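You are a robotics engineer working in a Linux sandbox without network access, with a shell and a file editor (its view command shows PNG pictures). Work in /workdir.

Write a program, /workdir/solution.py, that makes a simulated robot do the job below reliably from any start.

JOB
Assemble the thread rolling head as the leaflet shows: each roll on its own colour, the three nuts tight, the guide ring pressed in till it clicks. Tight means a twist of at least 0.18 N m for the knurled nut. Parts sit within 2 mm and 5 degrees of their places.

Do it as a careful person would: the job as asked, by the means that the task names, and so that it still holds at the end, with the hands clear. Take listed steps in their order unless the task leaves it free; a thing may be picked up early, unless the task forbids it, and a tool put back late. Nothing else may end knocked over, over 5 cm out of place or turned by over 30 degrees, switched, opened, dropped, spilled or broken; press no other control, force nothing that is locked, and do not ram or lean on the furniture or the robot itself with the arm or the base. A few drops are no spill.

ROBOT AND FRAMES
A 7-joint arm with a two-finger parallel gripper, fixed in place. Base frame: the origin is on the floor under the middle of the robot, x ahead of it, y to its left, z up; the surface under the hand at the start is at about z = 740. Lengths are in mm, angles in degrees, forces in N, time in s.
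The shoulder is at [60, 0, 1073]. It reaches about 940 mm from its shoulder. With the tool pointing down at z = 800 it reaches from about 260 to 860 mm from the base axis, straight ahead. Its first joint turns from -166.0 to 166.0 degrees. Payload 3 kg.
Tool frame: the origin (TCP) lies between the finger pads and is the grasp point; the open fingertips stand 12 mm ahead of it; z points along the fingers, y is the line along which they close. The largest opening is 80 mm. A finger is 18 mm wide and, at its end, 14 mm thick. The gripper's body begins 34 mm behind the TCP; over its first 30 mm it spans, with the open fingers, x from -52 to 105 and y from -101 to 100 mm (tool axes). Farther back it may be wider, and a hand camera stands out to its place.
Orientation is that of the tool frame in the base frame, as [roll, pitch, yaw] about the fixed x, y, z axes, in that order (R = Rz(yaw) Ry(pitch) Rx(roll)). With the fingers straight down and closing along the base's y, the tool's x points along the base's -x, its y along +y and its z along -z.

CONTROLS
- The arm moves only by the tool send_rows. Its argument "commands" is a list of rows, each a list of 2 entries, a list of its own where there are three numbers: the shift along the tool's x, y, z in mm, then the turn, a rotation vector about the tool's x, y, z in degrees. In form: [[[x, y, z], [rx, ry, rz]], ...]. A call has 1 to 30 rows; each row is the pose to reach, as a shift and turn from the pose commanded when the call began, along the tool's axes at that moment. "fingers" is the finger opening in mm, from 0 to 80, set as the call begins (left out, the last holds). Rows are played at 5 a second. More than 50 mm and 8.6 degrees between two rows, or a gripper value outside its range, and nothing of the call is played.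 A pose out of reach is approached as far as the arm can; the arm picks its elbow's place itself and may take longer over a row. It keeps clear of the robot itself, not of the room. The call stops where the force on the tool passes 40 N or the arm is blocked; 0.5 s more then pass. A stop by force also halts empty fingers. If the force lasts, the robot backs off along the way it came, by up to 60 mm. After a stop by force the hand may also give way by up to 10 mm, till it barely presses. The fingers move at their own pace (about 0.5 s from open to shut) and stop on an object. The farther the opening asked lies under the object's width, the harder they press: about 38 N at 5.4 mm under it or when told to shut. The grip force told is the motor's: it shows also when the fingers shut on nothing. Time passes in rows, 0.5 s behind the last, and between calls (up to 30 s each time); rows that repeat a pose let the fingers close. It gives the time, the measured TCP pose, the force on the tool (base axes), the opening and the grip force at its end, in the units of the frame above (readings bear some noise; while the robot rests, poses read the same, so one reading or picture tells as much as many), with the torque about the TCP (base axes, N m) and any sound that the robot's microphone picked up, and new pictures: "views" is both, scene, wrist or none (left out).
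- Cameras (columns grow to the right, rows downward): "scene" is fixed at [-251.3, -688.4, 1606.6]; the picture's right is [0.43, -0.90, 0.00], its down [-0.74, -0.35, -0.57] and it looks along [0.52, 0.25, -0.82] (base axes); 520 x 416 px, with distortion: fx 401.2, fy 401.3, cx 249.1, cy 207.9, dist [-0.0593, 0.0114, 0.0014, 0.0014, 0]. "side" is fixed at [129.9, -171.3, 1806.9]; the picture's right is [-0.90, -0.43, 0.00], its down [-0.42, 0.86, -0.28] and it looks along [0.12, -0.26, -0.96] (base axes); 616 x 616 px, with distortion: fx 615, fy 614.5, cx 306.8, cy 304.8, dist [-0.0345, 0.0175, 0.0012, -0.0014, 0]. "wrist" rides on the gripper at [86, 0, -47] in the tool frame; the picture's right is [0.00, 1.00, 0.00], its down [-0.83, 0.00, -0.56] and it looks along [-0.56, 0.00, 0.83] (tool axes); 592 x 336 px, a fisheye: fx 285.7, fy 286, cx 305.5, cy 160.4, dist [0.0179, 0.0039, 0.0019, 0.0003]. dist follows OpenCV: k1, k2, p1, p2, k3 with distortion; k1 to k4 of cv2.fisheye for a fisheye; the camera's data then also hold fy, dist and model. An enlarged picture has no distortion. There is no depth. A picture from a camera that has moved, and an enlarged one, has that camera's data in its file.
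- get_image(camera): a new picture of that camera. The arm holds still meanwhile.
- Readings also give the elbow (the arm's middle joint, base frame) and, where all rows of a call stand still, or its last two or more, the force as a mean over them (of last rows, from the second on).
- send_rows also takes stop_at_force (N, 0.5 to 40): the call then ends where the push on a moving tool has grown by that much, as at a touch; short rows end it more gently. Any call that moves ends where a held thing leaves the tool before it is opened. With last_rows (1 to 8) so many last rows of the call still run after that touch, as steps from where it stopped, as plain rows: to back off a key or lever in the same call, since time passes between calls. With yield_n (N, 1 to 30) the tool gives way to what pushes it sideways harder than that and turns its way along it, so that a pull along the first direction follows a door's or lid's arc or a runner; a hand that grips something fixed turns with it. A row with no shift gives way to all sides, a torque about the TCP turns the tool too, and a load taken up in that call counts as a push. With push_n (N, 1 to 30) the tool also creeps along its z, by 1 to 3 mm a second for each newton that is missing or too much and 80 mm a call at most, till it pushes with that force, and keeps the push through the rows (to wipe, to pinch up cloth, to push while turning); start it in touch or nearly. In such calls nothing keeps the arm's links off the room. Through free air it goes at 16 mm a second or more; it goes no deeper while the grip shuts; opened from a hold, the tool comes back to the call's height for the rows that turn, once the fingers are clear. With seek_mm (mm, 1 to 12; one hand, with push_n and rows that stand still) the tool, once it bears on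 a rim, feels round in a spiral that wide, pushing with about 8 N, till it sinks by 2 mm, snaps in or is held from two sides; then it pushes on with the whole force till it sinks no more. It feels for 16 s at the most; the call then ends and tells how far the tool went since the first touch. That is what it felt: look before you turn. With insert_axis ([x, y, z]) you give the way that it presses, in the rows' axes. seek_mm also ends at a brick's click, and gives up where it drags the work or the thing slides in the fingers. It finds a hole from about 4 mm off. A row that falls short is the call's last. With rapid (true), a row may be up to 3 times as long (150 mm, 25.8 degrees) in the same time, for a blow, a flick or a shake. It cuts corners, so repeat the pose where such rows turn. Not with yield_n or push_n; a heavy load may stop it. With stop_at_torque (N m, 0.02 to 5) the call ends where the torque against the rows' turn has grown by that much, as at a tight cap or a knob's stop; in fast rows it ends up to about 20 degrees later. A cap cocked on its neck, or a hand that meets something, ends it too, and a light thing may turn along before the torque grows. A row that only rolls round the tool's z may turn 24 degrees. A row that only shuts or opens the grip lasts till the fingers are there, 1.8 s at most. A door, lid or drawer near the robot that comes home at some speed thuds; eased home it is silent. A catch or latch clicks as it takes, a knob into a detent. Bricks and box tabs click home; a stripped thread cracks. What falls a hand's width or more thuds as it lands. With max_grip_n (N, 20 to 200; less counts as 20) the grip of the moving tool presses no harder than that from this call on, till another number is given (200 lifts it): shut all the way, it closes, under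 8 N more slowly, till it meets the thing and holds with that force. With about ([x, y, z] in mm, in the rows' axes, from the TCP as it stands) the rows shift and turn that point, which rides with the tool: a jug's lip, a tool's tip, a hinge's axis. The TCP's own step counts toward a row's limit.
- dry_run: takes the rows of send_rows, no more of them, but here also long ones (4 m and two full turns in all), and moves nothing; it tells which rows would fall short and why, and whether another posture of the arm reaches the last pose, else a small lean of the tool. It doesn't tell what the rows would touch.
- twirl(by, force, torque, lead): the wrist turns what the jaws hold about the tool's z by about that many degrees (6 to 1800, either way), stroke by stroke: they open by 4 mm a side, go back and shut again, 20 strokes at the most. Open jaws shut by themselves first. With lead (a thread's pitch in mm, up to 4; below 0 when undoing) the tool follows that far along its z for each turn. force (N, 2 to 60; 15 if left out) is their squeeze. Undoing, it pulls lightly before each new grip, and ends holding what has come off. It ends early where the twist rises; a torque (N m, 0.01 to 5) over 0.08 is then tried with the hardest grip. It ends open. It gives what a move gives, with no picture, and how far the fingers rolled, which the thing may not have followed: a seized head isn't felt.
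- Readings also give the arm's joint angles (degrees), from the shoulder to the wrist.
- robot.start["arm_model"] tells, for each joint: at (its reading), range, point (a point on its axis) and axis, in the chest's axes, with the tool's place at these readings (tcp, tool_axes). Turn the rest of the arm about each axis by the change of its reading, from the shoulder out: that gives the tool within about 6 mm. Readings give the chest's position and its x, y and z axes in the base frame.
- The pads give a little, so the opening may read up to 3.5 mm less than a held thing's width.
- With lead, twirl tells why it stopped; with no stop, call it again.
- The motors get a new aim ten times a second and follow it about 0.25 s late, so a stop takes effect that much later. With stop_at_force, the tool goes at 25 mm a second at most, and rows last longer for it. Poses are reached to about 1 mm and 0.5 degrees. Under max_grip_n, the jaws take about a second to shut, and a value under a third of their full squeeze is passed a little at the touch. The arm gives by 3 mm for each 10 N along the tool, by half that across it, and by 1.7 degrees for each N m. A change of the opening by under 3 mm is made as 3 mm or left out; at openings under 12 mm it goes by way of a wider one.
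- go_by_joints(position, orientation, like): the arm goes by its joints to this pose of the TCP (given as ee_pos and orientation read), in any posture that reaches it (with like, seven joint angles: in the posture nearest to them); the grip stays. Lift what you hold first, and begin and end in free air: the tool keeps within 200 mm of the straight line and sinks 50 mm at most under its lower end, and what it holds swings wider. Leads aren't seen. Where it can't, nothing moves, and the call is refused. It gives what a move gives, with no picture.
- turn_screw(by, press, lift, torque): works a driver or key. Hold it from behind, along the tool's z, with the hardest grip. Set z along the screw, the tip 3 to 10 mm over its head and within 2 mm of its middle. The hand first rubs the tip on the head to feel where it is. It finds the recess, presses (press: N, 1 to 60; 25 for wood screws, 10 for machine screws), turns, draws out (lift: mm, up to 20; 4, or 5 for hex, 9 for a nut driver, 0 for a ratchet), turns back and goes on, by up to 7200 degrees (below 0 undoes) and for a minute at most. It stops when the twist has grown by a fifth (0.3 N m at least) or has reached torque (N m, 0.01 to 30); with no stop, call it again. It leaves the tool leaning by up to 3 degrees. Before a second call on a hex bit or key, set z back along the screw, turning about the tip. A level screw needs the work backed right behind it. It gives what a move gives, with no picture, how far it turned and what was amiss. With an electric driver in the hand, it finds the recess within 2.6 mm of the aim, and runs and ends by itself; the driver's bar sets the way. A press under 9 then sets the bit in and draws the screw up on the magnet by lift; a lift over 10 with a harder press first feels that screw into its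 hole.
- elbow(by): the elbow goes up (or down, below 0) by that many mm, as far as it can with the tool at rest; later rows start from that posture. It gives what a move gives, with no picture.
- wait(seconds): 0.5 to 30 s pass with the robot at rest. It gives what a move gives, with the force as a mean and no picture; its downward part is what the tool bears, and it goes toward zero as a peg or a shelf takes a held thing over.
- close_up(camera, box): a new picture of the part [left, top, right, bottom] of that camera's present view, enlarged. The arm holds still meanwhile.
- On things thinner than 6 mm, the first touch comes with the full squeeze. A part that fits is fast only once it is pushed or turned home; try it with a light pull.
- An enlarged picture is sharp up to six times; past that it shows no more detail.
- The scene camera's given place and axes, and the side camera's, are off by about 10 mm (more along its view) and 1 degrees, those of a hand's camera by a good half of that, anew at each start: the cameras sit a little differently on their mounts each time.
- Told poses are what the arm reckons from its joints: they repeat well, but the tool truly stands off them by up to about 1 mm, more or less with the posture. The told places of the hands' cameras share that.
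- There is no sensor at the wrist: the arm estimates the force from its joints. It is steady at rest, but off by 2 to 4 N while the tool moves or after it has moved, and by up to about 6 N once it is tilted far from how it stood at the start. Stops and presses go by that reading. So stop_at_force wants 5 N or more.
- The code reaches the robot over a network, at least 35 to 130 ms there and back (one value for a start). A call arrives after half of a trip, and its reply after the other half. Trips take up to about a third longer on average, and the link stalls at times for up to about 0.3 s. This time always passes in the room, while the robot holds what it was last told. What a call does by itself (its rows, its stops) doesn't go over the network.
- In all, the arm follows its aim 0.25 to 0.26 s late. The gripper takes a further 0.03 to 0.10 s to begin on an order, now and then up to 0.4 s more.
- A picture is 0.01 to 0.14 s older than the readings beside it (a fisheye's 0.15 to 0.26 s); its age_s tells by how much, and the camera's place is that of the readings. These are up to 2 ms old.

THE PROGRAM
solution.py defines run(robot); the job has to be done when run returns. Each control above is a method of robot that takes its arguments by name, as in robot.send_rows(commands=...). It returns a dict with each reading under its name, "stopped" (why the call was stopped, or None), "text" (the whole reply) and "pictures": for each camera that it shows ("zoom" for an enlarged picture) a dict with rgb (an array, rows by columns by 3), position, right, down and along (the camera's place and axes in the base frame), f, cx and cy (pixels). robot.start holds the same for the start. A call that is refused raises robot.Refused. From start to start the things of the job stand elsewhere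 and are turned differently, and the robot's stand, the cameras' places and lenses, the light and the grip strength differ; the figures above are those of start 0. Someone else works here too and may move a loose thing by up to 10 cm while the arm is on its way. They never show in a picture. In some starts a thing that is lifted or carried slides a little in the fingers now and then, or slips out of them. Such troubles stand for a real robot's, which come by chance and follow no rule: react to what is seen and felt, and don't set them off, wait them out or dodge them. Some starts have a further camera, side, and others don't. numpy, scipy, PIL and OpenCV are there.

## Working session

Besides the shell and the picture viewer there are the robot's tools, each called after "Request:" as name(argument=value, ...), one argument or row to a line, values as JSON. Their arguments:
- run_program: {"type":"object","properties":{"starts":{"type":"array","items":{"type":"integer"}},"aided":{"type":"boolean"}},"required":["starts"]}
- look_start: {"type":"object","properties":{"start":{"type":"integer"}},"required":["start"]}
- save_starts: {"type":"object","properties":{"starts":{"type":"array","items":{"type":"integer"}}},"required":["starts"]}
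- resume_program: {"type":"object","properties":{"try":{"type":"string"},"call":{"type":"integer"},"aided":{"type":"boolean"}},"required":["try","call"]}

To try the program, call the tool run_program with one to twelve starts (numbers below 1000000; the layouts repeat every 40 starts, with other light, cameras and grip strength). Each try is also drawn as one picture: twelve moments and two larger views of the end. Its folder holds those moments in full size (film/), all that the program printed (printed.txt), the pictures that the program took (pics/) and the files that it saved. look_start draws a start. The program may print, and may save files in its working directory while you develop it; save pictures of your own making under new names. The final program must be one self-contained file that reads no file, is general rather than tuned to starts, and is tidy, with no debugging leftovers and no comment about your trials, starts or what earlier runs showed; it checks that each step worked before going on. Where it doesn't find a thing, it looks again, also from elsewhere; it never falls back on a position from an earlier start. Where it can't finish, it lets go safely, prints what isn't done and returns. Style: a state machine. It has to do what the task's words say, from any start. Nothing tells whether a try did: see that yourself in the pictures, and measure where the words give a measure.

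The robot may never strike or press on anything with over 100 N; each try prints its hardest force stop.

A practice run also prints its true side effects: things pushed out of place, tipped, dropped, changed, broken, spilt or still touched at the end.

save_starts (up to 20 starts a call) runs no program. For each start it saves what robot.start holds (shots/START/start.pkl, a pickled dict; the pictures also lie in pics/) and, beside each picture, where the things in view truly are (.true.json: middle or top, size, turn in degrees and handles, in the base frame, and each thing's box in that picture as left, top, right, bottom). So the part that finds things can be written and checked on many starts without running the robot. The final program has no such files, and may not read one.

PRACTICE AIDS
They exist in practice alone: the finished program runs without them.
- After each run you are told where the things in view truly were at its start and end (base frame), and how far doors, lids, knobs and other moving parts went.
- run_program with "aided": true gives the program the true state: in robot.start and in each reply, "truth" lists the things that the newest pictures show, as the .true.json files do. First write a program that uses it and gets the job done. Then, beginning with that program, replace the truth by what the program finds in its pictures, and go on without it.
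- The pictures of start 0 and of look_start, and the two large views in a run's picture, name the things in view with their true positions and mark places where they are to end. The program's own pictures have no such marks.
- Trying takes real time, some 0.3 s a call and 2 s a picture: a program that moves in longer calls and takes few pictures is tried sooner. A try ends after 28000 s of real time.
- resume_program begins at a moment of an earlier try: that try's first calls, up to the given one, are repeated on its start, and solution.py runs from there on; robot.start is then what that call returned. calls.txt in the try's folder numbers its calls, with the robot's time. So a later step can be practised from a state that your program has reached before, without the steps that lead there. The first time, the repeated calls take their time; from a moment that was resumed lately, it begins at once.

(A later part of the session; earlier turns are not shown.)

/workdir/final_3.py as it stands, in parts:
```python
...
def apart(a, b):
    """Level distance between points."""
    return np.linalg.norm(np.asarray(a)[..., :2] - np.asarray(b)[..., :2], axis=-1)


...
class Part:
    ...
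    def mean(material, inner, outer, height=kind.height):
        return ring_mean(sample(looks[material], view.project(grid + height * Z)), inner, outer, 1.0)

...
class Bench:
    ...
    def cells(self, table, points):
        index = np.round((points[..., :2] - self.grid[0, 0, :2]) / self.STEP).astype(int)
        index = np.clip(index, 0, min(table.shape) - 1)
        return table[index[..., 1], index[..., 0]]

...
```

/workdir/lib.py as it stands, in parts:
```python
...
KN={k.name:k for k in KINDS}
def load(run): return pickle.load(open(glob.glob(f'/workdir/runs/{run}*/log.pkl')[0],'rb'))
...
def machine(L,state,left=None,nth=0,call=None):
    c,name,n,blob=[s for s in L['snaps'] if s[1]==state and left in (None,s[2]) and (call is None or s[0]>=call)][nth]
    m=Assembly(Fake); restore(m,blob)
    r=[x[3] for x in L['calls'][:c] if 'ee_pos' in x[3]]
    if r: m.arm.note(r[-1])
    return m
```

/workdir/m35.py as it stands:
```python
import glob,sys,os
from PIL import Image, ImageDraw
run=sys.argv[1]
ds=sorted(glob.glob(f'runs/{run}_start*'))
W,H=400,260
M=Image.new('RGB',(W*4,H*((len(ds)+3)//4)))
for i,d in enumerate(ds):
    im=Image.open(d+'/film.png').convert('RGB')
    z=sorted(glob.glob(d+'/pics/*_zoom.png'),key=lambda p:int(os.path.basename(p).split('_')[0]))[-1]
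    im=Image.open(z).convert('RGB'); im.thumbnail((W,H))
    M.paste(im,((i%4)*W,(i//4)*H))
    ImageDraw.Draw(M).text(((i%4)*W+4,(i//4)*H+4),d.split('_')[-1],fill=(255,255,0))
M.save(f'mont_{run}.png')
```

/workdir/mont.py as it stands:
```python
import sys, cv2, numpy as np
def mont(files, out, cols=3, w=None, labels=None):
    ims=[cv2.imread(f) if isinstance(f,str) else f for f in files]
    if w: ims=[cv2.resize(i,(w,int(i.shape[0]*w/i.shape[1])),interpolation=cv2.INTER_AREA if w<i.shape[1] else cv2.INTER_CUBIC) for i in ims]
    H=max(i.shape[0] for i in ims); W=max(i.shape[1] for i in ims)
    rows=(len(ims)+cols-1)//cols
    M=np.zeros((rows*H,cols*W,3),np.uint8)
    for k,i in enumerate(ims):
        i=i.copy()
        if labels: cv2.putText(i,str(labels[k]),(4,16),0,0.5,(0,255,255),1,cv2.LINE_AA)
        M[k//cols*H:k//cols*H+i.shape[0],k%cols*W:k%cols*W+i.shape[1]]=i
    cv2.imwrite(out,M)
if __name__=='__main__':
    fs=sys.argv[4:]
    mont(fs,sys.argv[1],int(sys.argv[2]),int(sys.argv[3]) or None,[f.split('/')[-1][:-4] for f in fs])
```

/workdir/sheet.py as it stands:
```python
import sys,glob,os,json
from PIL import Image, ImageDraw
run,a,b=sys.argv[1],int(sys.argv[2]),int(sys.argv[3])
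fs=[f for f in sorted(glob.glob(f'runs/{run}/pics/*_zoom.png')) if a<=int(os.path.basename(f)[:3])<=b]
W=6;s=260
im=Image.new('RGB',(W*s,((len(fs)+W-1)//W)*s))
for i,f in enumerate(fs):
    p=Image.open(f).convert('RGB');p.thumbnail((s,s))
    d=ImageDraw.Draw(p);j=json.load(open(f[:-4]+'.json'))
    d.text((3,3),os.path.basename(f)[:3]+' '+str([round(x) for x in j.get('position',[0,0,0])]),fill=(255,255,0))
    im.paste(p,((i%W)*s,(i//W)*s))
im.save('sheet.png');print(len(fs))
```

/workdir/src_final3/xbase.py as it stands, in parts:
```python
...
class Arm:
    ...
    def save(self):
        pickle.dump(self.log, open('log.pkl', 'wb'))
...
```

View /workdir/mont_048.png

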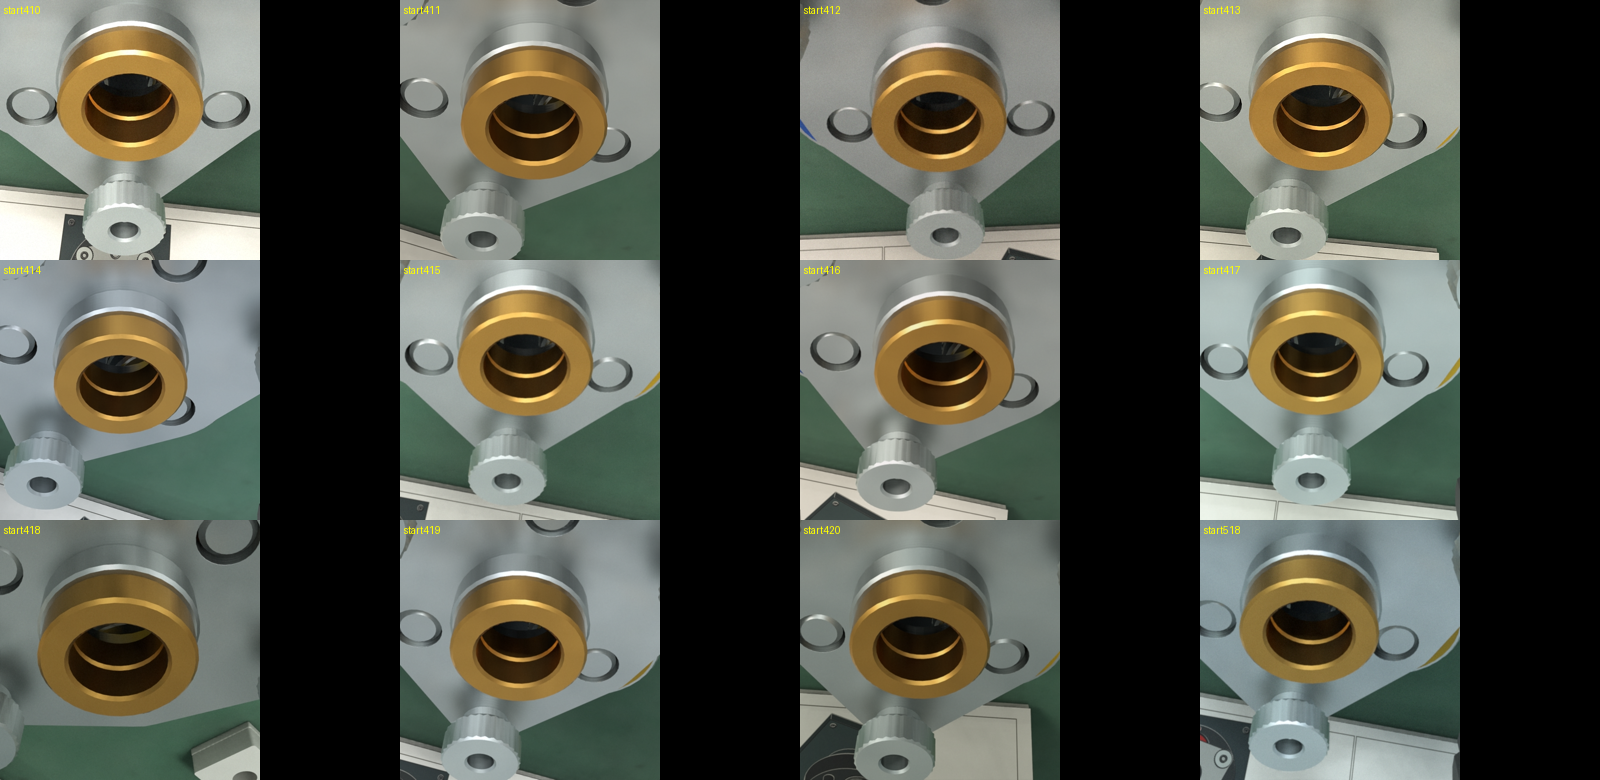

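Request:
run_program(
  starts=[421,422,423,424,425,426,427,428,429,430,431,432],
)

```text
start 421: the program ran to its end; ended at 871 s after 466 calls; force stops 0; side effects: none; picture: runs/049_start421/film.png
truly, at the start (base frame, mm): roll spindle middle [498.0, 525.0, 763.0], turned 117.0 degrees; bronze bush middle [620.0, 485.0, 753.0], turned -82.0 degrees; red thread roll middle [349.0, 487.0, 753.0], turned 63.0 degrees; spacer sleeve middle [422.0, 222.0, 753.0], turned -128.0 degrees; roll spindle middle [368.0, 374.0, 763.0], turned -45.0 degrees; bronze bush middle [381.0, 424.0, 753.0], turned -42.0 degrees; yellow thread roll middle [162.0, 557.0, 753.0], turned 25.0 degrees; spacer sleeve middle [763.0, 188.0, 753.0], turned 158.0 degrees; roll spindle middle [475.0, 617.0, 763.0], turned -77.0 degrees; bronze bush middle [207.0, 464.0, 753.0], turned 138.0 degrees; blue thread roll middle [373.0, 735.0, 753.0], turned 38.0 degrees; spacer sleeve middle [573.0, 57.0, 753.0], turned -77.0 degrees; head plate middle [694.0, 282.0, 748.0], turned 98.0 degrees; knurled nut middle [601.0, 170.0, 748.0], turned -155.0 degrees; knurled nut middle [869.0, 35.0, 748.0], turned 130.0 degrees; knurled nut middle [790.0, 9.0, 748.0], turned 119.0 degrees
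truly, at the end (base frame, mm): roll spindle middle [500.0, 373.0, 820.0], turned -143.0 degrees; bronze bush middle [500.0, 373.0, 823.0], turned 174.0 degrees; red thread roll middle [500.0, 373.0, 823.0], turned 64.0 degrees; spacer sleeve middle [537.0, 346.0, 823.0], turned -73.0 degrees; roll spindle middle [555.0, 388.0, 820.0], turned -36.0 degrees; bronze bush middle [556.0, 388.0, 823.0], turned -18.0 degrees; yellow thread roll middle [514.0, 428.0, 823.0], turned 5.0 degrees; spacer sleeve middle [560.0, 433.0, 823.0], turned 168.0 degrees; roll spindle middle [515.0, 428.0, 819.0], turned -92.0 degrees; bronze bush middle [515.0, 428.0, 823.0], turned 89.0 degrees; blue thread roll middle [556.0, 388.0, 823.0], turned -21.0 degrees; spacer sleeve middle [473.0, 410.0, 823.0], turned -117.0 degrees; head plate middle [515.0, 398.0, 845.0], turned 75.0 degrees; knurled nut middle [537.0, 346.0, 852.0], turned -163.0 degrees; knurled nut middle [473.0, 409.0, 852.0], turned 95.0 degrees; knurled nut middle [560.0, 433.0, 852.0], turned 131.0 degrees
The head is assembled.

start 422: the program ran to its end; ended at 947 s after 498 calls; force stops 0; side effects: none; picture: runs/049_start422/film.png
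truly, at the start (base frame, mm): roll spindle middle [534.0, 421.0, 763.0], turned -176.0 degrees; bronze bush middle [193.0, 450.0, 753.0], turned 156.0 degrees; red thread roll middle [215.0, 325.0, 753.0], turned 103.0 degrees; spacer sleeve middle [656.0, 25.0, 753.0], turned 59.0 degrees; roll spindle middle [426.0, 346.0, 763.0], turned 106.0 degrees; bronze bush middle [449.0, 95.0, 753.0], turned -149.0 degrees; yellow thread roll middle [365.0, 294.0, 753.0], turned 105.0 degrees; spacer sleeve middle [580.0, 341.0, 753.0], turned -18.0 degrees; roll spindle middle [304.0, 490.0, 763.0], turned 83.0 degrees; bronze bush middle [484.0, 472.0, 753.0], turned -121.0 degrees; blue thread roll middle [409.0, 208.0, 753.0], turned 128.0 degrees; spacer sleeve middle [739.0, 224.0, 753.0], turned -111.0 degrees; head plate middle [570.0, 108.0, 748.0], turned 45.0 degrees; knurled nut middle [667.0, -95.0, 748.0], turned -45.0 degrees; knurled nut middle [603.0, -42.0, 748.0], turned -122.0 degrees; knurled nut middle [781.0, 15.0, 748.0], turned 141.0 degrees
truly, at the end (base frame, mm): roll spindle middle [555.0, 246.0, 819.0], turned -170.0 degrees; bronze bush middle [515.0, 286.0, 823.0], turned 106.0 degrees; red thread roll middle [500.0, 231.0, 823.0], turned 100.0 degrees; spacer sleeve middle [473.0, 268.0, 823.0], turned 25.0 degrees; roll spindle middle [500.0, 231.0, 819.0], turned -164.0 degrees; bronze bush middle [500.0, 231.0, 823.0], turned -74.0 degrees; yellow thread roll middle [516.0, 286.0, 823.0], turned 162.0 degrees; spacer sleeve middle [537.0, 205.0, 823.0], turned 49.0 degrees; roll spindle middle [515.0, 286.0, 820.0], turned 53.0 degrees; bronze bush middle [556.0, 246.0, 823.0], turned -131.0 degrees; blue thread roll middle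 [556.0, 246.0, 823.0], turned 123.0 degrees; spacer sleeve middle [560.0, 292.0, 823.0], turned -105.0 degrees; head plate middle [515.0, 257.0, 845.0], turned 75.0 degrees; knurled nut middle [473.0, 268.0, 852.0], turned 82.0 degrees; knurled nut middle [537.0, 204.0, 852.0], turned -114.0 degrees; knurled nut middle [560.0, 291.0, 852.0], turned 143.0 degrees
carry: stopped in row 5: the held thing left the tool; the commanded pose is now the measured one
approach: the knurled nut is not where it was
The head is assembled.

start 423: the program ran to its end; ended at 853 s after 444 calls; force stops 0; side effects: none; picture: runs/049_start423/film.png
truly, at the start (base frame, mm): roll spindle middle [434.0, 475.0, 763.0], turned -136.0 degrees; bronze bush middle [107.0, 546.0, 753.0], turned 12.0 degrees; red thread roll middle [262.0, 470.0, 753.0], turned 53.0 degrees; spacer sleeve middle [492.0, 199.0, 753.0], turned -113.0 degrees; roll spindle middle [486.0, 575.0, 763.0], turned 74.0 degrees; bronze bush middle [218.0, 402.0, 753.0], turned -135.0 degrees; yellow thread roll middle [282.0, 388.0, 753.0], turned -135.0 degrees; spacer sleeve middle [556.0, 75.0, 753.0], turned 50.0 degrees; roll spindle middle [159.0, 466.0, 763.0], turned -103.0 degrees; bronze bush middle [225.0, 533.0, 753.0], turned -111.0 degrees; blue thread roll middle [553.0, 479.0, 753.0], turned 166.0 degrees; spacer sleeve middle [887.0, 166.0, 753.0], turned 176.0 degrees; head plate middle [702.0, 225.0, 748.0], turned -46.0 degrees; knurled nut middle [587.0, -4.0, 748.0], turned 163.0 degrees; knurled nut middle [519.0, 136.0, 748.0], turned 100.0 degrees; knurled nut middle [626.0, 173.0, 748.0], turned -51.0 degrees
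truly, at the end (base frame, mm): roll spindle middle [464.0, 338.0, 819.0], turned -46.0 degrees; bronze bush middle [479.0, 393.0, 823.0], turned -54.0 degrees; red thread roll middle [465.0, 338.0, 823.0], turned 48.0 degrees; spacer sleeve middle [502.0, 310.0, 823.0], turned -63.0 degrees; roll spindle middle [520.0, 352.0, 819.0], turned 64.0 degrees; bronze bush middle [465.0, 338.0, 823.0], turned -104.0 degrees; yellow thread roll middle [478.0, 392.0, 823.0], turned -119.0 degrees; spacer sleeve middle [525.0, 398.0, 823.0], turned 64.0 degrees; roll spindle middle [479.0, 393.0, 819.0], turned -146.0 degrees; bronze bush middle [520.0, 353.0, 823.0], turned -156.0 degrees; blue thread roll middle [520.0, 353.0, 823.0], turned -164.0 degrees; spacer sleeve middle [437.0, 374.0, 823.0], turned 109.0 degrees; head plate middle [494.0, 367.0, 845.0], turned -45.0 degrees; knurled nut middle [438.0, 374.0, 852.0], turned 138.0 degrees; knurled nut middle [501.0, 310.0, 852.0], turned 86.0 degrees; knurled nut middle [525.0, 397.0, 852.0], turned -61.0 degrees
The head is assembled.

start 424: the program ran to its end; ended at 809 s after 434 calls; force stops 0; side effects: none; picture: runs/049_start424/film.png
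truly, at the start (base frame, mm): roll spindle middle [331.0, 405.0, 763.0], turned 36.0 degrees; bronze bush middle [554.0, 119.0, 753.0], turned -55.0 degrees; red thread roll middle [379.0, 292.0, 753.0], turned -25.0 degrees; spacer sleeve middle [277.0, 381.0, 753.0], turned -20.0 degrees; roll spindle middle [366.0, 447.0, 763.0], turned -121.0 degrees; bronze bush middle [210.0, 503.0, 753.0], turned 147.0 degrees; yellow thread roll middle [131.0, 458.0, 753.0], turned -121.0 degrees; spacer sleeve middle [691.0, -11.0, 753.0], turned -30.0 degrees; roll spindle middle [287.0, 577.0, 763.0], turned -86.0 degrees; bronze bush middle [306.0, 668.0, 753.0], turned 157.0 degrees; blue thread roll middle [366.0, 190.0, 753.0], turned -87.0 degrees; spacer sleeve middle [440.0, 221.0, 753.0], turned -72.0 degrees; head plate middle [663.0, 279.0, 748.0], turned -2.0 degrees; knurled nut middle [515.0, 57.0, 748.0], turned 89.0 degrees; knurled nut middle [653.0, 85.0, 748.0], turned 153.0 degrees; knurled nut middle [707.0, -71.0, 748.0], turned 82.0 degrees
truly, at the end (base frame, mm): roll spindle middle [555.0, 316.0, 819.0], turned 11.0 degrees; bronze bush middle [500.0, 302.0, 823.0], turned 19.0 degrees; red thread roll middle [500.0, 302.0, 823.0], turned 14.0 degrees; spacer sleeve middle [560.0, 362.0, 823.0], turned -56.0 degrees; roll spindle middle [500.0, 302.0, 819.0], turned -141.0 degrees; bronze bush middle [555.0, 316.0, 823.0], turned 102.0 degrees; yellow thread roll middle [516.0, 357.0, 823.0], turned -117.0 degrees; spacer sleeve middle [473.0, 339.0, 823.0], turned -65.0 degrees; roll spindle middle [515.0, 357.0, 819.0], turned -120.0 degrees; bronze bush middle [515.0, 357.0, 823.0], turned 113.0 degrees; blue thread roll middle [555.0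, 316.0, 823.0], turned -92.0 degrees; spacer sleeve middle [537.0, 274.0, 823.0], turned -17.0 degrees; head plate middle [529.0, 331.0, 845.0], turned -45.0 degrees; knurled nut middle [537.0, 275.0, 852.0], turned 90.0 degrees; knurled nut middle [560.0, 362.0, 852.0], turned 154.0 degrees; knurled nut middle [473.0, 339.0, 852.0], turned 74.0 degrees
The head is assembled.

start 425: the program ran to its end; ended at 1812 s after 717 calls; force stops 0; side effects: none; picture: runs/049_start425/film.png
truly, at the start (base frame, mm): roll spindle middle [454.0, 231.0, 763.0], turned -157.0 degrees; bronze bush middle [634.0, -278.0, 753.0], turned -122.0 degrees; red thread roll middle [433.0, 111.0, 753.0], turned -156.0 degrees; spacer sleeve middle [372.0, -496.0, 753.0], turned -177.0 degrees; roll spindle middle [641.0, -32.0, 763.0], turned -39.0 degrees; bronze bush middle [624.0, -113.0, 753.0], turned -46.0 degrees; yellow thread roll middle [626.0, 205.0, 753.0], turned -125.0 degrees; spacer sleeve middle [507.0, -387.0, 753.0], turned -12.0 degrees; roll spindle middle [281.0, -83.0, 763.0], turned 133.0 degrees; bronze bush middle [326.0, -124.0, 753.0], turned -14.0 degrees; blue thread roll middle [447.0, -11.0, 753.0], turned -30.0 degrees; spacer sleeve middle [525.0, -468.0, 753.0], turned 126.0 degrees; head plate middle [332.0, -362.0, 748.0], turned 75.0 degrees; knurled nut middle [453.0, -421.0, 748.0], turned 15.0 degrees; knurled nut middle [671.0, -537.0, 748.0], turned 168.0 degrees; knurled nut middle [597.0, -439.0, 748.0], turned 109.0 degrees
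truly, at the end (base frame, mm): roll spindle middle [517.0, -218.0, 819.0], turned -102.0 degrees; bronze bush middle [634.0, -278.0, 753.0], turned -122.0 degrees; red thread roll middle [433.0, 111.0, 753.0], turned -156.0 degrees; spacer sleeve middle [372.0, -496.0, 753.0], turned -177.0 degrees; roll spindle middle [467.0, -190.0, 819.0], turned -60.0 degrees; bronze bush middle [624.0, -113.0, 753.0], turned -46.0 degrees; yellow thread roll middle [626.0, 205.0, 753.0], turned -125.0 degrees; spacer sleeve middle [507.0, -387.0, 753.0], turned -12.0 degrees; roll spindle middle [209.0, -22.0, 53.0], turned 73.0 degrees; bronze bush middle [326.0, -124.0, 753.0], turned -14.0 degrees; blue thread roll middle [447.0, -11.0, 753.0], turned -30.0 degrees; spacer sleeve middle [525.0, -468.0, 753.0], turned 126.0 degrees; head plate middle [332.0, -362.0, 748.0], turned 75.0 degrees; knurled nut middle [453.0, -421.0, 748.0], turned 15.0 degrees; knurled nut middle [671.0, -537.0, 748.0], turned 168.0 degrees; knurled nut middle [597.0, -439.0, 748.0], turned 109.0 degrees
relay: stopped in row 5: the held thing left the tool; the commanded pose is now the measured one
search: no roll spindle is seen
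search: no roll spindle is seen
search: no roll spindle is seen
Not done; still to be fitted: roll spindle, bronze bush, bronze bush, bronze bush, red thread roll, blue thread roll, yellow thread roll, spacer sleeve, spacer sleeve, spacer sleeve, head plate, knurled nut, knurled nut, knurled nut, guide ring

start 426: the program ran to its end; ended at 900 s after 485 calls; force stops 0; side effects: none; picture: runs/049_start426/film.png
truly, at the start (base frame, mm): roll spindle middle [232.0, 567.0, 763.0], turned -95.0 degrees; bronze bush middle [602.0, 286.0, 753.0], turned -28.0 degrees; red thread roll middle [260.0, 441.0, 753.0], turned -89.0 degrees; spacer sleeve middle [902.0, 251.0, 753.0], turned -98.0 degrees; roll spindle middle [289.0, 619.0, 763.0], turned -35.0 degrees; bronze bush middle [446.0, 303.0, 753.0], turned -139.0 degrees; yellow thread roll middle [379.0, 380.0, 753.0], turned -128.0 degrees; spacer sleeve middle [640.0, 24.0, 753.0], turned -150.0 degrees; roll spindle middle [545.0, 571.0, 763.0], turned 130.0 degrees; bronze bush middle [496.0, 550.0, 753.0], turned -143.0 degrees; blue thread roll middle [498.0, 264.0, 753.0], turned -84.0 degrees; spacer sleeve middle [396.0, 221.0, 753.0], turned 32.0 degrees; head plate middle [740.0, 297.0, 748.0], turned -164.0 degrees; knurled nut middle [652.0, 89.0, 748.0], turned 110.0 degrees; knurled nut middle [683.0, 135.0, 748.0], turned -48.0 degrees; knurled nut middle [585.0, 135.0, 748.0], turned 18.0 degrees
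truly, at the end (base frame, mm): roll spindle middle [515.0, 428.0, 820.0], turned -124.0 degrees; bronze bush middle [555.0, 387.0, 823.0], turned -108.0 degrees; red thread roll middle [500.0, 373.0, 823.0], turned -89.0 degrees; spacer sleeve middle [473.0, 410.0, 823.0], turned 80.0 degrees; roll spindle middle [555.0, 388.0, 819.0], turned -65.0 degrees; bronze bush middle [500.0, 373.0, 823.0], turned -117.0 degrees; yellow thread roll middle [515.0, 427.0, 823.0], turned -87.0 degrees; spacer sleeve middle [560.0, 433.0, 823.0], turned 50.0 degrees; roll spindle middle [500.0, 373.0, 820.0], turned 139.0 degrees; bronze bush middle [515.0, 428.0, 823.0], turned 117.0 degrees; blue thread roll middle [555.0, 387.0, 823.0], turned -119.0 degrees; spacer sleeve middle [537.0, 346.0, 823.0], turned 83.0 degrees; head plate middle [529.0, 403.0, 845.0], turned -45.0 degrees; knurled nut middle [473.0, 409.0, 852.0], turned 87.0 degrees; knurled nut middle [560.0, 433.0, 852.0], turned -51.0 degrees; knurled nut middle [537.0, 346.0, 852.0], turned 5.0 degrees
approach: the head plate is not where it was
The head is assembled.

start 427: the program ran to its end; ended at 887 s after 464 calls; force stops 0; side effects: none; picture: runs/049_start427/film.png
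truly, at the start (base frame, mm): roll spindle middle [217.0, 434.0, 763.0], turned -155.0 degrees; bronze bush middle [315.0, 653.0, 753.0], turned 123.0 degrees; red thread roll middle [442.0, 232.0, 753.0], turned -36.0 degrees; spacer sleeve middle [823.0, -15.0, 753.0], turned 65.0 degrees; roll spindle middle [514.0, 464.0, 763.0], turned -77.0 degrees; bronze bush middle [581.0, 529.0, 753.0], turned 55.0 degrees; yellow thread roll middle [334.0, 366.0, 753.0], turned 89.0 degrees; spacer sleeve middle [707.0, 213.0, 753.0], turned -73.0 degrees; roll spindle middle [274.0, 394.0, 763.0], turned -21.0 degrees; bronze bush middle [323.0, 573.0, 753.0], turned -122.0 degrees; blue thread roll middle [438.0, 402.0, 753.0], turned 99.0 degrees; spacer sleeve middle [925.0, 176.0, 753.0], turned -26.0 degrees; head plate middle [609.0, 143.0, 748.0], turned -60.0 degrees; knurled nut middle [801.0, 46.0, 748.0], turned -76.0 degrees; knurled nut middle [768.0, 188.0, 748.0], turned -67.0 degrees; knurled nut middle [551.0, 56.0, 748.0], turned -152.0 degrees
truly, at the end (base frame, mm): roll spindle middle [586.0, 357.0, 819.0], turned 170.0 degrees; bronze bush middle [586.0, 357.0, 823.0], turned 78.0 degrees; red thread roll middle [571.0, 301.0, 823.0], turned -6.0 degrees; spacer sleeve middle [544.0, 339.0, 823.0], turned -150.0 degrees; roll spindle middle [571.0, 302.0, 820.0], turned -102.0 degrees; bronze bush middle [571.0, 302.0, 823.0], turned -31.0 degrees; yellow thread roll middle [586.0, 357.0, 823.0], turned 94.0 degrees; spacer sleeve middle [607.0, 275.0, 823.0], turned 32.0 degrees; roll spindle middle [626.0, 317.0, 819.0], turned -51.0 degrees; bronze bush middle [626.0, 317.0, 823.0], turned -162.0 degrees; blue thread roll middle [626.0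, 316.0, 823.0], turned 39.0 degrees; spacer sleeve middle [631.0, 362.0, 823.0], turned -145.0 degrees; head plate middle [600.0, 332.0, 845.0], turned -45.0 degrees; knurled nut middle [544.0, 339.0, 852.0], turned -85.0 degrees; knurled nut middle [607.0, 275.0, 852.0], turned -76.0 degrees; knurled nut middle [631.0, 362.0, 852.0], turned -157.0 degrees
The head is assembled.

start 428: the program ran to its end; ended at 950 s after 485 calls; force stops 0; side effects: none; picture: runs/049_start428/film.png
truly, at the start (base frame, mm): roll spindle middle [579.0, 388.0, 763.0], turned -169.0 degrees; bronze bush middle [195.0, 503.0, 753.0], turned -21.0 degrees; red thread roll middle [322.0, 382.0, 753.0], turned 151.0 degrees; spacer sleeve middle [758.0, -17.0, 753.0], turned -109.0 degrees; roll spindle middle [273.0, 292.0, 763.0], turned 50.0 degrees; bronze bush middle [445.0, 421.0, 753.0], turned 49.0 degrees; yellow thread roll middle [234.0, 409.0, 753.0], turned -13.0 degrees; spacer sleeve middle [575.0, 444.0, 753.0], turned -104.0 degrees; roll spindle middle [335.0, 293.0, 763.0], turned -41.0 degrees; bronze bush middle [208.0, 583.0, 753.0], turned -63.0 degrees; blue thread roll middle [414.0, 154.0, 753.0], turned -119.0 degrees; spacer sleeve middle [626.0, 7.0, 753.0], turned 96.0 degrees; head plate middle [812.0, 184.0, 748.0], turned -110.0 degrees; knurled nut middle [504.0, 72.0, 748.0], turned 156.0 degrees; knurled nut middle [596.0, -61.0, 748.0], turned 95.0 degrees; knurled nut middle [547.0, 129.0, 748.0], turned 178.0 degrees
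truly, at the end (base frame, mm): roll spindle middle [465.0, 267.0, 819.0], turned 26.0 degrees; bronze bush middle [520.0, 281.0, 823.0], turned -65.0 degrees; red thread roll middle [465.0, 267.0, 823.0], turned 166.0 degrees; spacer sleeve middle [438.0, 303.0, 823.0], turned -145.0 degrees; roll spindle middle [479.0, 322.0, 820.0], turned 34.0 degrees; bronze bush middle [465.0, 267.0, 823.0], turned 108.0 degrees; yellow thread roll middle [479.0, 321.0, 823.0], turned -4.0 degrees; spacer sleeve middle [502.0, 240.0, 823.0], turned -19.0 degrees; roll spindle middle [520.0, 281.0, 819.0], turned -26.0 degrees; bronze bush middle [479.0, 322.0, 823.0], turned -118.0 degrees; blue thread roll middle [520.0, 281.0, 823.0], turned -114.0 degrees; spacer sleeve middle [525.0, 327.0, 823.0], turned 121.0 degrees; head plate middle [495.0, 297.0, 845.0], turned -45.0 degrees; knurled nut middle [525.0, 327.0, 852.0], turned 154.0 degrees; knurled nut middle [438.0, 303.0, 852.0], turned 101.0 degrees; knurled nut middle [501.0, 240.0, 852.0], turned 133.0 degrees
approach: the bronze bush is not where it was
carry: stopped in row 4: the held thing left the tool; the commanded pose is now the measured one
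The head is assembled.

start 429: the program ran to its end; ended at 846 s after 452 calls; force stops 0; side effects: none; picture: runs/049_start429/film.png
truly, at the start (base frame, mm): roll spindle middle [168.0, 455.0, 763.0], turned -111.0 degrees; bronze bush middle [490.0, 153.0, 753.0], turned 81.0 degrees; red thread roll middle [210.0, 405.0, 753.0], turned 56.0 degrees; spacer sleeve middle [274.0, 318.0, 753.0], turned 64.0 degrees; roll spindle middle [692.0, 408.0, 763.0], turned 109.0 degrees; bronze bush middle [405.0, 313.0, 753.0], turned -115.0 degrees; yellow thread roll middle [285.0, 514.0, 753.0], turned 39.0 degrees; spacer sleeve middle [603.0, -14.0, 753.0], turned 75.0 degrees; roll spindle middle [447.0, 458.0, 763.0], turned 169.0 degrees; bronze bush middle [309.0, 415.0, 753.0], turned 178.0 degrees; blue thread roll middle [376.0, 382.0, 753.0], turned 71.0 degrees; spacer sleeve middle [461.0, 219.0, 753.0], turned -136.0 degrees; head plate middle [820.0, 172.0, 748.0], turned 14.0 degrees; knurled nut middle [622.0, 107.0, 748.0], turned 88.0 degrees; knurled nut middle [753.0, 7.0, 748.0], turned 102.0 degrees; knurled nut middle [636.0, 397.0, 748.0], turned -140.0 degrees
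truly, at the end (base frame, mm): roll spindle middle [515.0, 358.0, 820.0], turned -151.0 degrees; bronze bush middle [555.0, 317.0, 823.0], turned 91.0 degrees; red thread roll middle [499.0, 302.0, 823.0], turned 51.0 degrees; spacer sleeve middle [560.0, 363.0, 823.0], turned 33.0 degrees; roll spindle middle [555.0, 317.0, 819.0], turned 109.0 degrees; bronze bush middle [499.0, 302.0, 823.0], turned -89.0 degrees; yellow thread roll middle [514.0, 358.0, 823.0], turned 41.0 degrees; spacer sleeve middle [474.0, 339.0, 823.0], turned 40.0 degrees; roll spindle middle [500.0, 302.0, 819.0], turned -114.0 degrees; bronze bush middle [515.0, 358.0, 823.0], turned 143.0 degrees; blue thread roll middle [555.0, 317.0, 823.0], turned 96.0 degrees; spacer sleeve middle [537.0, 276.0, 823.0], turned -112.0 degrees; head plate middle [515.0, 328.0, 845.0], turned 75.0 degrees; knurled nut middle [560.0, 362.0, 852.0], turned 84.0 degrees; knurled nut middle [473.0, 339.0, 852.0], turned 88.0 degrees; knurled nut middle [537.0, 275.0, 852.0], turned 32.0 degrees
The head is assembled.

start 430: the program ran to its end; ended at 1647 s after 773 calls; force stops 0; side effects: none; picture: runs/049_start430/film.png
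truly, at the start (base frame, mm): roll spindle middle [478.0, 548.0, 763.0], turned 28.0 degrees; bronze bush middle [348.0, 503.0, 753.0], turned 144.0 degrees; red thread roll middle [151.0, 665.0, 753.0], turned -36.0 degrees; spacer sleeve middle [586.0, 375.0, 753.0], turned -100.0 degrees; roll spindle middle [85.0, 574.0, 763.0], turned -134.0 degrees; bronze bush middle [360.0, 341.0, 753.0], turned -121.0 degrees; yellow thread roll middle [265.0, 530.0, 753.0], turned -90.0 degrees; spacer sleeve middle [519.0, 504.0, 753.0], turned 118.0 degrees; roll spindle middle [410.0, 515.0, 763.0], turned 152.0 degrees; bronze bush middle [159.0, 377.0, 753.0], turned 70.0 degrees; blue thread roll middle [305.0, 311.0, 753.0], turned -40.0 degrees; spacer sleeve middle [532.0, 60.0, 753.0], turned 78.0 degrees; head plate middle [534.0, 200.0, 748.0], turned -118.0 degrees; knurled nut middle [774.0, 358.0, 748.0], turned 105.0 degrees; knurled nut middle [602.0, 296.0, 748.0], turned -145.0 degrees; knurled nut middle [637.0, 107.0, 748.0], turned -84.0 degrees
truly, at the end (base frame, mm): roll spindle middle [484.0, 387.0, 820.0], turned 50.0 degrees; bronze bush middle [429.0, 373.0, 823.0], turned -46.0 degrees; red thread roll middle [429.0, 373.0, 823.0], turned -55.0 degrees; spacer sleeve middle [490.0, 433.0, 823.0], turned -86.0 degrees; roll spindle middle [444.0, 428.0, 819.0], turned -173.0 degrees; bronze bush middle [444.0, 428.0, 823.0], turned -157.0 degrees; yellow thread roll middle [444.0, 428.0, 823.0], turned -100.0 degrees; spacer sleeve middle [402.0, 410.0, 823.0], turned -136.0 degrees; roll spindle middle [429.0, 373.0, 819.0], turned -106.0 degrees; bronze bush middle [484.0, 387.0, 823.0], turned 94.0 degrees; blue thread roll middle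 [484.0, 387.0, 823.0], turned -65.0 degrees; spacer sleeve middle [465.0, 346.0, 823.0], turned 158.0 degrees; head plate middle [459.0, 403.0, 845.0], turned -45.0 degrees; knurled nut middle [489.0, 433.0, 852.0], turned 81.0 degrees; knurled nut middle [466.0, 346.0, 852.0], turned -134.0 degrees; knurled nut middle [402.0, 409.0, 852.0], turned -107.0 degrees
relay: stopped in row 5: the held thing left the tool; the commanded pose is now the measured one
check: the bronze bush stands 3 mm too high
check: the bronze bush stands 3 mm too high
check: the bronze bush stands 3 mm too high
check: the bronze bush stands 3 mm too high
check: the bronze bush stands 3 mm too high
carry: stopped in row 5: the held thing left the tool; the commanded pose is now the measured one
carry: stopped in row 6: the held thing left the tool; the commanded pose is now the measured one
carry: stopped in row 20: the held thing left the tool; the commanded pose is now the measured one
carry: stopped in row 3: the held thing left the tool; the commanded pose is now the measured one
The head is assembled.

start 431: the program ran to its end; ended at 1221 s after 620 calls; force stops 0; side effects: none; picture: runs/049_start431/film.png
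truly, at the start (base frame, mm): roll spindle middle [475.0, -12.0, 763.0], turned -37.0 degrees; bronze bush middle [416.0, -322.0, 753.0], turned -144.0 degrees; red thread roll middle [350.0, -70.0, 753.0], turned -107.0 degrees; spacer sleeve middle [365.0, -131.0, 753.0], turned -108.0 degrees; roll spindle middle [309.0, 161.0, 763.0], turned -177.0 degrees; bronze bush middle [368.0, -10.0, 753.0], turned -35.0 degrees; yellow thread roll middle [389.0, 218.0, 753.0], turned 114.0 degrees; spacer sleeve middle [339.0, -473.0, 753.0], turned -63.0 degrees; roll spindle middle [325.0, 243.0, 763.0], turned -178.0 degrees; bronze bush middle [520.0, 171.0, 753.0], turned 9.0 degrees; blue thread roll middle [365.0, 58.0, 753.0], turned -120.0 degrees; spacer sleeve middle [517.0, -484.0, 753.0], turned 91.0 degrees; head plate middle [538.0, -344.0, 748.0], turned -102.0 degrees; knurled nut middle [325.0, -365.0, 748.0], turned 32.0 degrees; knurled nut middle [459.0, -482.0, 748.0], turned -157.0 degrees; knurled nut middle [636.0, -431.0, 748.0], turned 107.0 degrees
truly, at the end (base frame, mm): roll spindle middle [467.0, -190.0, 820.0], turned -82.0 degrees; bronze bush middle [467.0, -190.0, 823.0], turned -50.0 degrees; red thread roll middle [467.0, -191.0, 823.0], turned -10.0 degrees; spacer sleeve middle [474.0, -235.0, 823.0], turned -43.0 degrees; roll spindle middle [517.0, -218.0, 819.0], turned 105.0 degrees; bronze bush middle [517.0, -218.0, 823.0], turned -70.0 degrees; yellow thread roll middle [516.0, -161.0, 823.0], turned -31.0 degrees; spacer sleeve middle [474.0, -145.0, 823.0], turned -13.0 degrees; roll spindle middle [517.0, -161.0, 819.0], turned 122.0 degrees; bronze bush middle [516.0, -161.0, 823.0], turned -44.0 degrees; blue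 thread roll middle [517.0, -218.0, 823.0], turned -167.0 degrees; spacer sleeve middle [552.0, -190.0, 823.0], turned 116.0 degrees; head plate middle [496.0, -198.0, 845.0], turned 150.0 degrees; knurled nut middle [474.0, -235.0, 852.0], turned 49.0 degrees; knurled nut middle [474.0, -145.0, 852.0], turned -165.0 degrees; knurled nut middle [552.0, -190.0, 852.0], turned 94.0 degrees
approach: the bronze bush is not where it was
carry: stopped in row 11: the held thing left the tool; the commanded pose is now the measured one
carry: stopped in row 15: the held thing left the tool; the commanded pose is now the measured one
The head is assembled.

start 432: the program ran to its end; ended at 842 s after 440 calls; force stops 0; side effects: none; picture: runs/049_start432/film.png
truly, at the start (base frame, mm): roll spindle middle [490.0, 656.0, 763.0], turned 53.0 degrees; bronze bush middle [131.0, 377.0, 753.0], turned 133.0 degrees; red thread roll middle [124.0, 627.0, 753.0], turned 148.0 degrees; spacer sleeve middle [501.0, 16.0, 753.0], turned 162.0 degrees; roll spindle middle [458.0, 476.0, 763.0], turned 98.0 degrees; bronze bush middle [435.0, 157.0, 753.0], turned 155.0 degrees; yellow thread roll middle [161.0, 482.0, 753.0], turned 72.0 degrees; spacer sleeve middle [804.0, 113.0, 753.0], turned -39.0 degrees; roll spindle middle [245.0, 533.0, 763.0], turned -3.0 degrees; bronze bush middle [301.0, 477.0, 753.0], turned -117.0 degrees; blue thread roll middle [277.0, 290.0, 753.0], turned 44.0 degrees; spacer sleeve middle [689.0, -76.0, 753.0], turned -30.0 degrees; head plate middle [653.0, 189.0, 748.0], turned -55.0 degrees; knurled nut middle [511.0, 69.0, 748.0], turned -18.0 degrees; knurled nut middle [615.0, 26.0, 748.0], turned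 155.0 degrees; knurled nut middle [609.0, 309.0, 748.0], turned -21.0 degrees
truly, at the end (base frame, mm): roll spindle middle [444.0, 357.0, 819.0], turned 119.0 degrees; bronze bush middle [444.0, 357.0, 823.0], turned 79.0 degrees; red thread roll middle [429.0, 301.0, 823.0], turned 128.0 degrees; spacer sleeve middle [466.0, 275.0, 823.0], turned -113.0 degrees; roll spindle middle [429.0, 302.0, 820.0], turned 119.0 degrees; bronze bush middle [429.0, 301.0, 823.0], turned -140.0 degrees; yellow thread roll middle [444.0, 356.0, 823.0], turned 57.0 degrees; spacer sleeve middle [489.0, 362.0, 823.0], turned -24.0 degrees; roll spindle middle [484.0, 316.0, 819.0], turned -37.0 degrees; blue thread roll middle [484.0, 316.0, 823.0], turned 45.0 degrees; spacer sleeve middle [403.0, 338.0, 823.0], turned 120.0 degrees; head plate middle [458.0, 331.0, 845.0], turned -45.0 degrees; knurled nut middle [489.0, 362.0, 852.0], turned -18.0 degrees; knurled nut middle [402.0, 339.0, 852.0], turned 141.0 degrees; knurled nut middle [466.0, 275.0, 852.0], turned -137.0 degrees; flanged guide ring middle [452.0, 325.0, 854.0], turned -13.0 degrees
The head is assembled.
```

```bash
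cd /workdir; python3 m35.py 049; ls runs/049_start425/pics | grep png | head -32 | tr '\n' ' '; python3 sheet.py 049_start425 45 100; python3 - <<'EOF'
from PIL import Image
a=Image.open('/workdir/sheet.png'); b=Image.open('/workdir/mont_049.png')
a=a.crop((0,0,1560,520)).resize((1170,390))
tiles=[b.crop(((i%4)*400,(i//4)*260,(i%4)*400+260,(i//4)*260+260)).resize((195,195)) for i in range(12)]
m=Image.new('RGB',(1170,780)); m.paste(a,(0,0))
for i,t in enumerate(tiles): m.paste(t,((i%6)*195,390+(i//6)*195))
m.save('/workdir/t.png')
EOF
```

```text
000_scene.png 000_side.png 000_wrist.png 002_zoom.png 004_zoom.png 008_zoom.png 012_zoom.png 016_zoom.png 019_zoom.png 021_zoom.png 024_zoom.png 026_zoom.png 029_zoom.png 031_zoom.png 034_zoom.png 036_zoom.png 039_zoom.png 043_zoom.png 050_zoom.png 056_zoom.png 064_zoom.png 075_zoom.png 079_zoom.png 083_zoom.png 088_zoom.png 091_zoom.png 093_zoom.png 102_zoom.png 107_zoom.png 110_zoom.png 113_zoom.png 117_zoom.png 9
```

View /workdir/t.png

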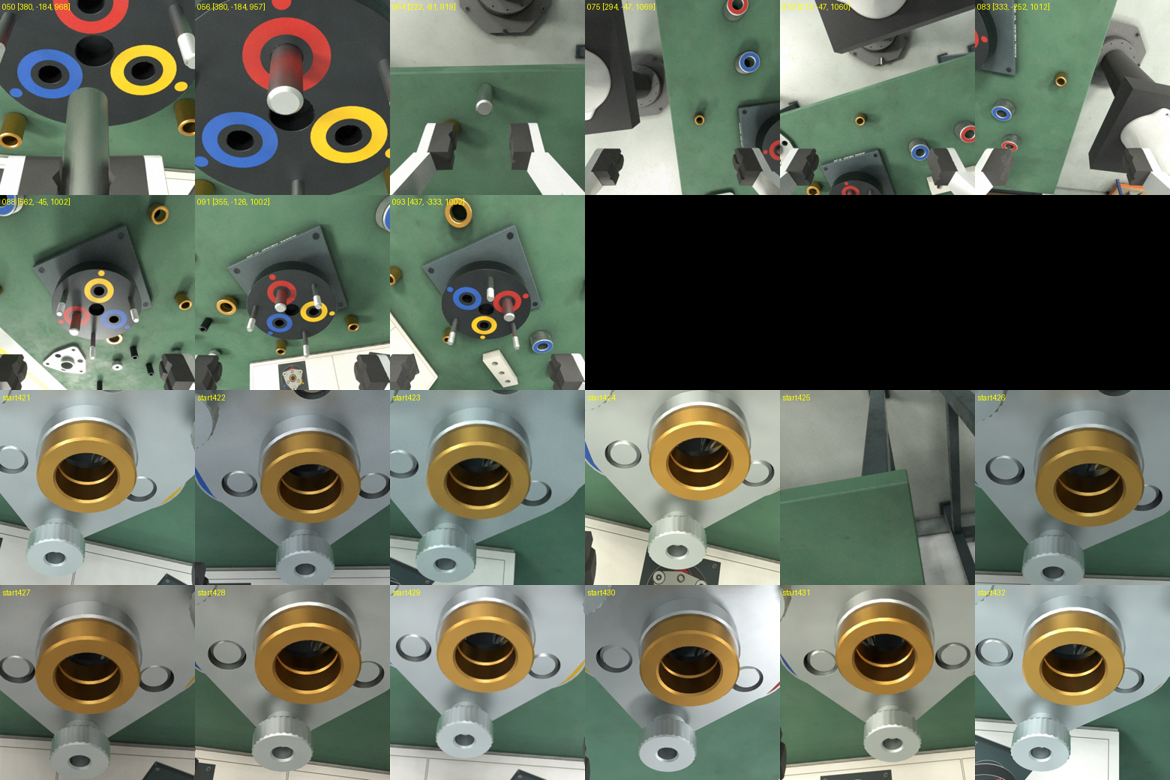

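```bash
cd /workdir; cat > t_far.py <<'EOF'
from lib import *
rows=[]
for f in sorted(glob.glob('runs/*/log.pkl')):
    if int(f.split('/')[1][:3])<20: continue
    L=pickle.load(open(f,'rb')); S=L['snaps']
    for i,(st,name,kw,r) in enumerate(L['calls']):
        if 'left the tool' in str(r.get('stopped')) and st in('carry','relay'):
            nxt=[s for s in S if s[0]>i and s[1]=='grip']
            prev=[s for s in S if s[0]<=i and s[1]=='grip']
            d0=pickle.loads(zlib.decompress(prev[-1][3]))[0]; p0=Part(KN[d0['part'][1]],*d0['part'][2:])
            # the found part: newest loose entry of that kind at next choose
            ch=[s for s in S if s[0]>i and s[1]=='choose']
            if not ch: rows.append((p0.kind.name,0,0,-1,-1)); continue
            b=pickle.loads(zlib.decompress(ch[0][3]))[1]
            c=[Part(KN[o[1]],*o[2:]) for o in b['loose'] if o[1]==p0.kind.name]
            if not c: continue
            e=np.array(r['ee_pos'])
            rows.append((p0.kind.name.split()[-1],round(apart(e,p0.middle)),round(e[2]-740),round(apart(e,c[-1].middle)),round(c[-1].tilt)))
for k in sorted(set(r[0] for r in rows)): print(k,[r[1:] for r in rows if r[0]==k])
# edge distances of the parts
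ds=[]
for f in sorted(glob.glob('runs/029*/log.pkl'))+sorted(glob.glob('runs/025*/log.pkl')):
    L=pickle.load(open(f,'rb')); m=machine(L,'choose'); b=m.bench
    dt=ndimage.distance_transform_edt(b.table)*2
    ds+=[b.cells(dt,p.middle) for p in b.loose]
ds=np.array(ds); print(len(ds),[(d,round((ds<d).mean(),2)) for d in (40,60,80,100,120,150)], 'body',b.cells(dt,m.body[:3,3]))
EOF
python3 t_far.py
```

```text
bush [(10, 112, 13, 0), (260, 157, 34, 0), (207, 140, 81, 0), (20, 117, 17, 0), (163, 145, 68, 0), (16, 116, 124, 90)]
nut [(39, 112, 36, 0), (1, 111, 15, 54)]
plate [(1, 127, 1, 0), (0, 123, 1, 0), (4, 120, 3, 0)]
roll [(3, 88, 11, 0), (9, 113, 10, 0), (2, 112, 6, 0), (179, 144, 65, 0), (93, 112, 48, 0), (302, 164, 344, 0), (1, 112, 15, 0), (239, 147, 72, 0), (1, 112, 26, 0), (131, 144, 76, 0)]
roll spindle [(0, 0, -1, -1)]
sleeve [(1, 144, 14, 90), (141, 150, 54, 0), (6, 112, 335, 90), (3, 112, 29, 90), (8, 112, 34, 90), (186, 113, 85, 90), (6, 112, 13, 0), (109, 131, 36, 90)]
spindle [(4, 163, 56, 90), (22, 60, 12, 0), (3, 112, 4, 0), (0, 144, 22, 90), (9, 112, 30, 90), (1, 150, 18, 90), (8, 112, 9, 0), (4, 112, 19, 90), (2, 112, 2, 0)]
307 [(40, np.float64(0.01)), (60, np.float64(0.09)), (80, np.float64(0.14)), (100, np.float64(0.2)), (120, np.float64(0.28)), (150, np.float64(0.4))] body 241.83465425782137
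```

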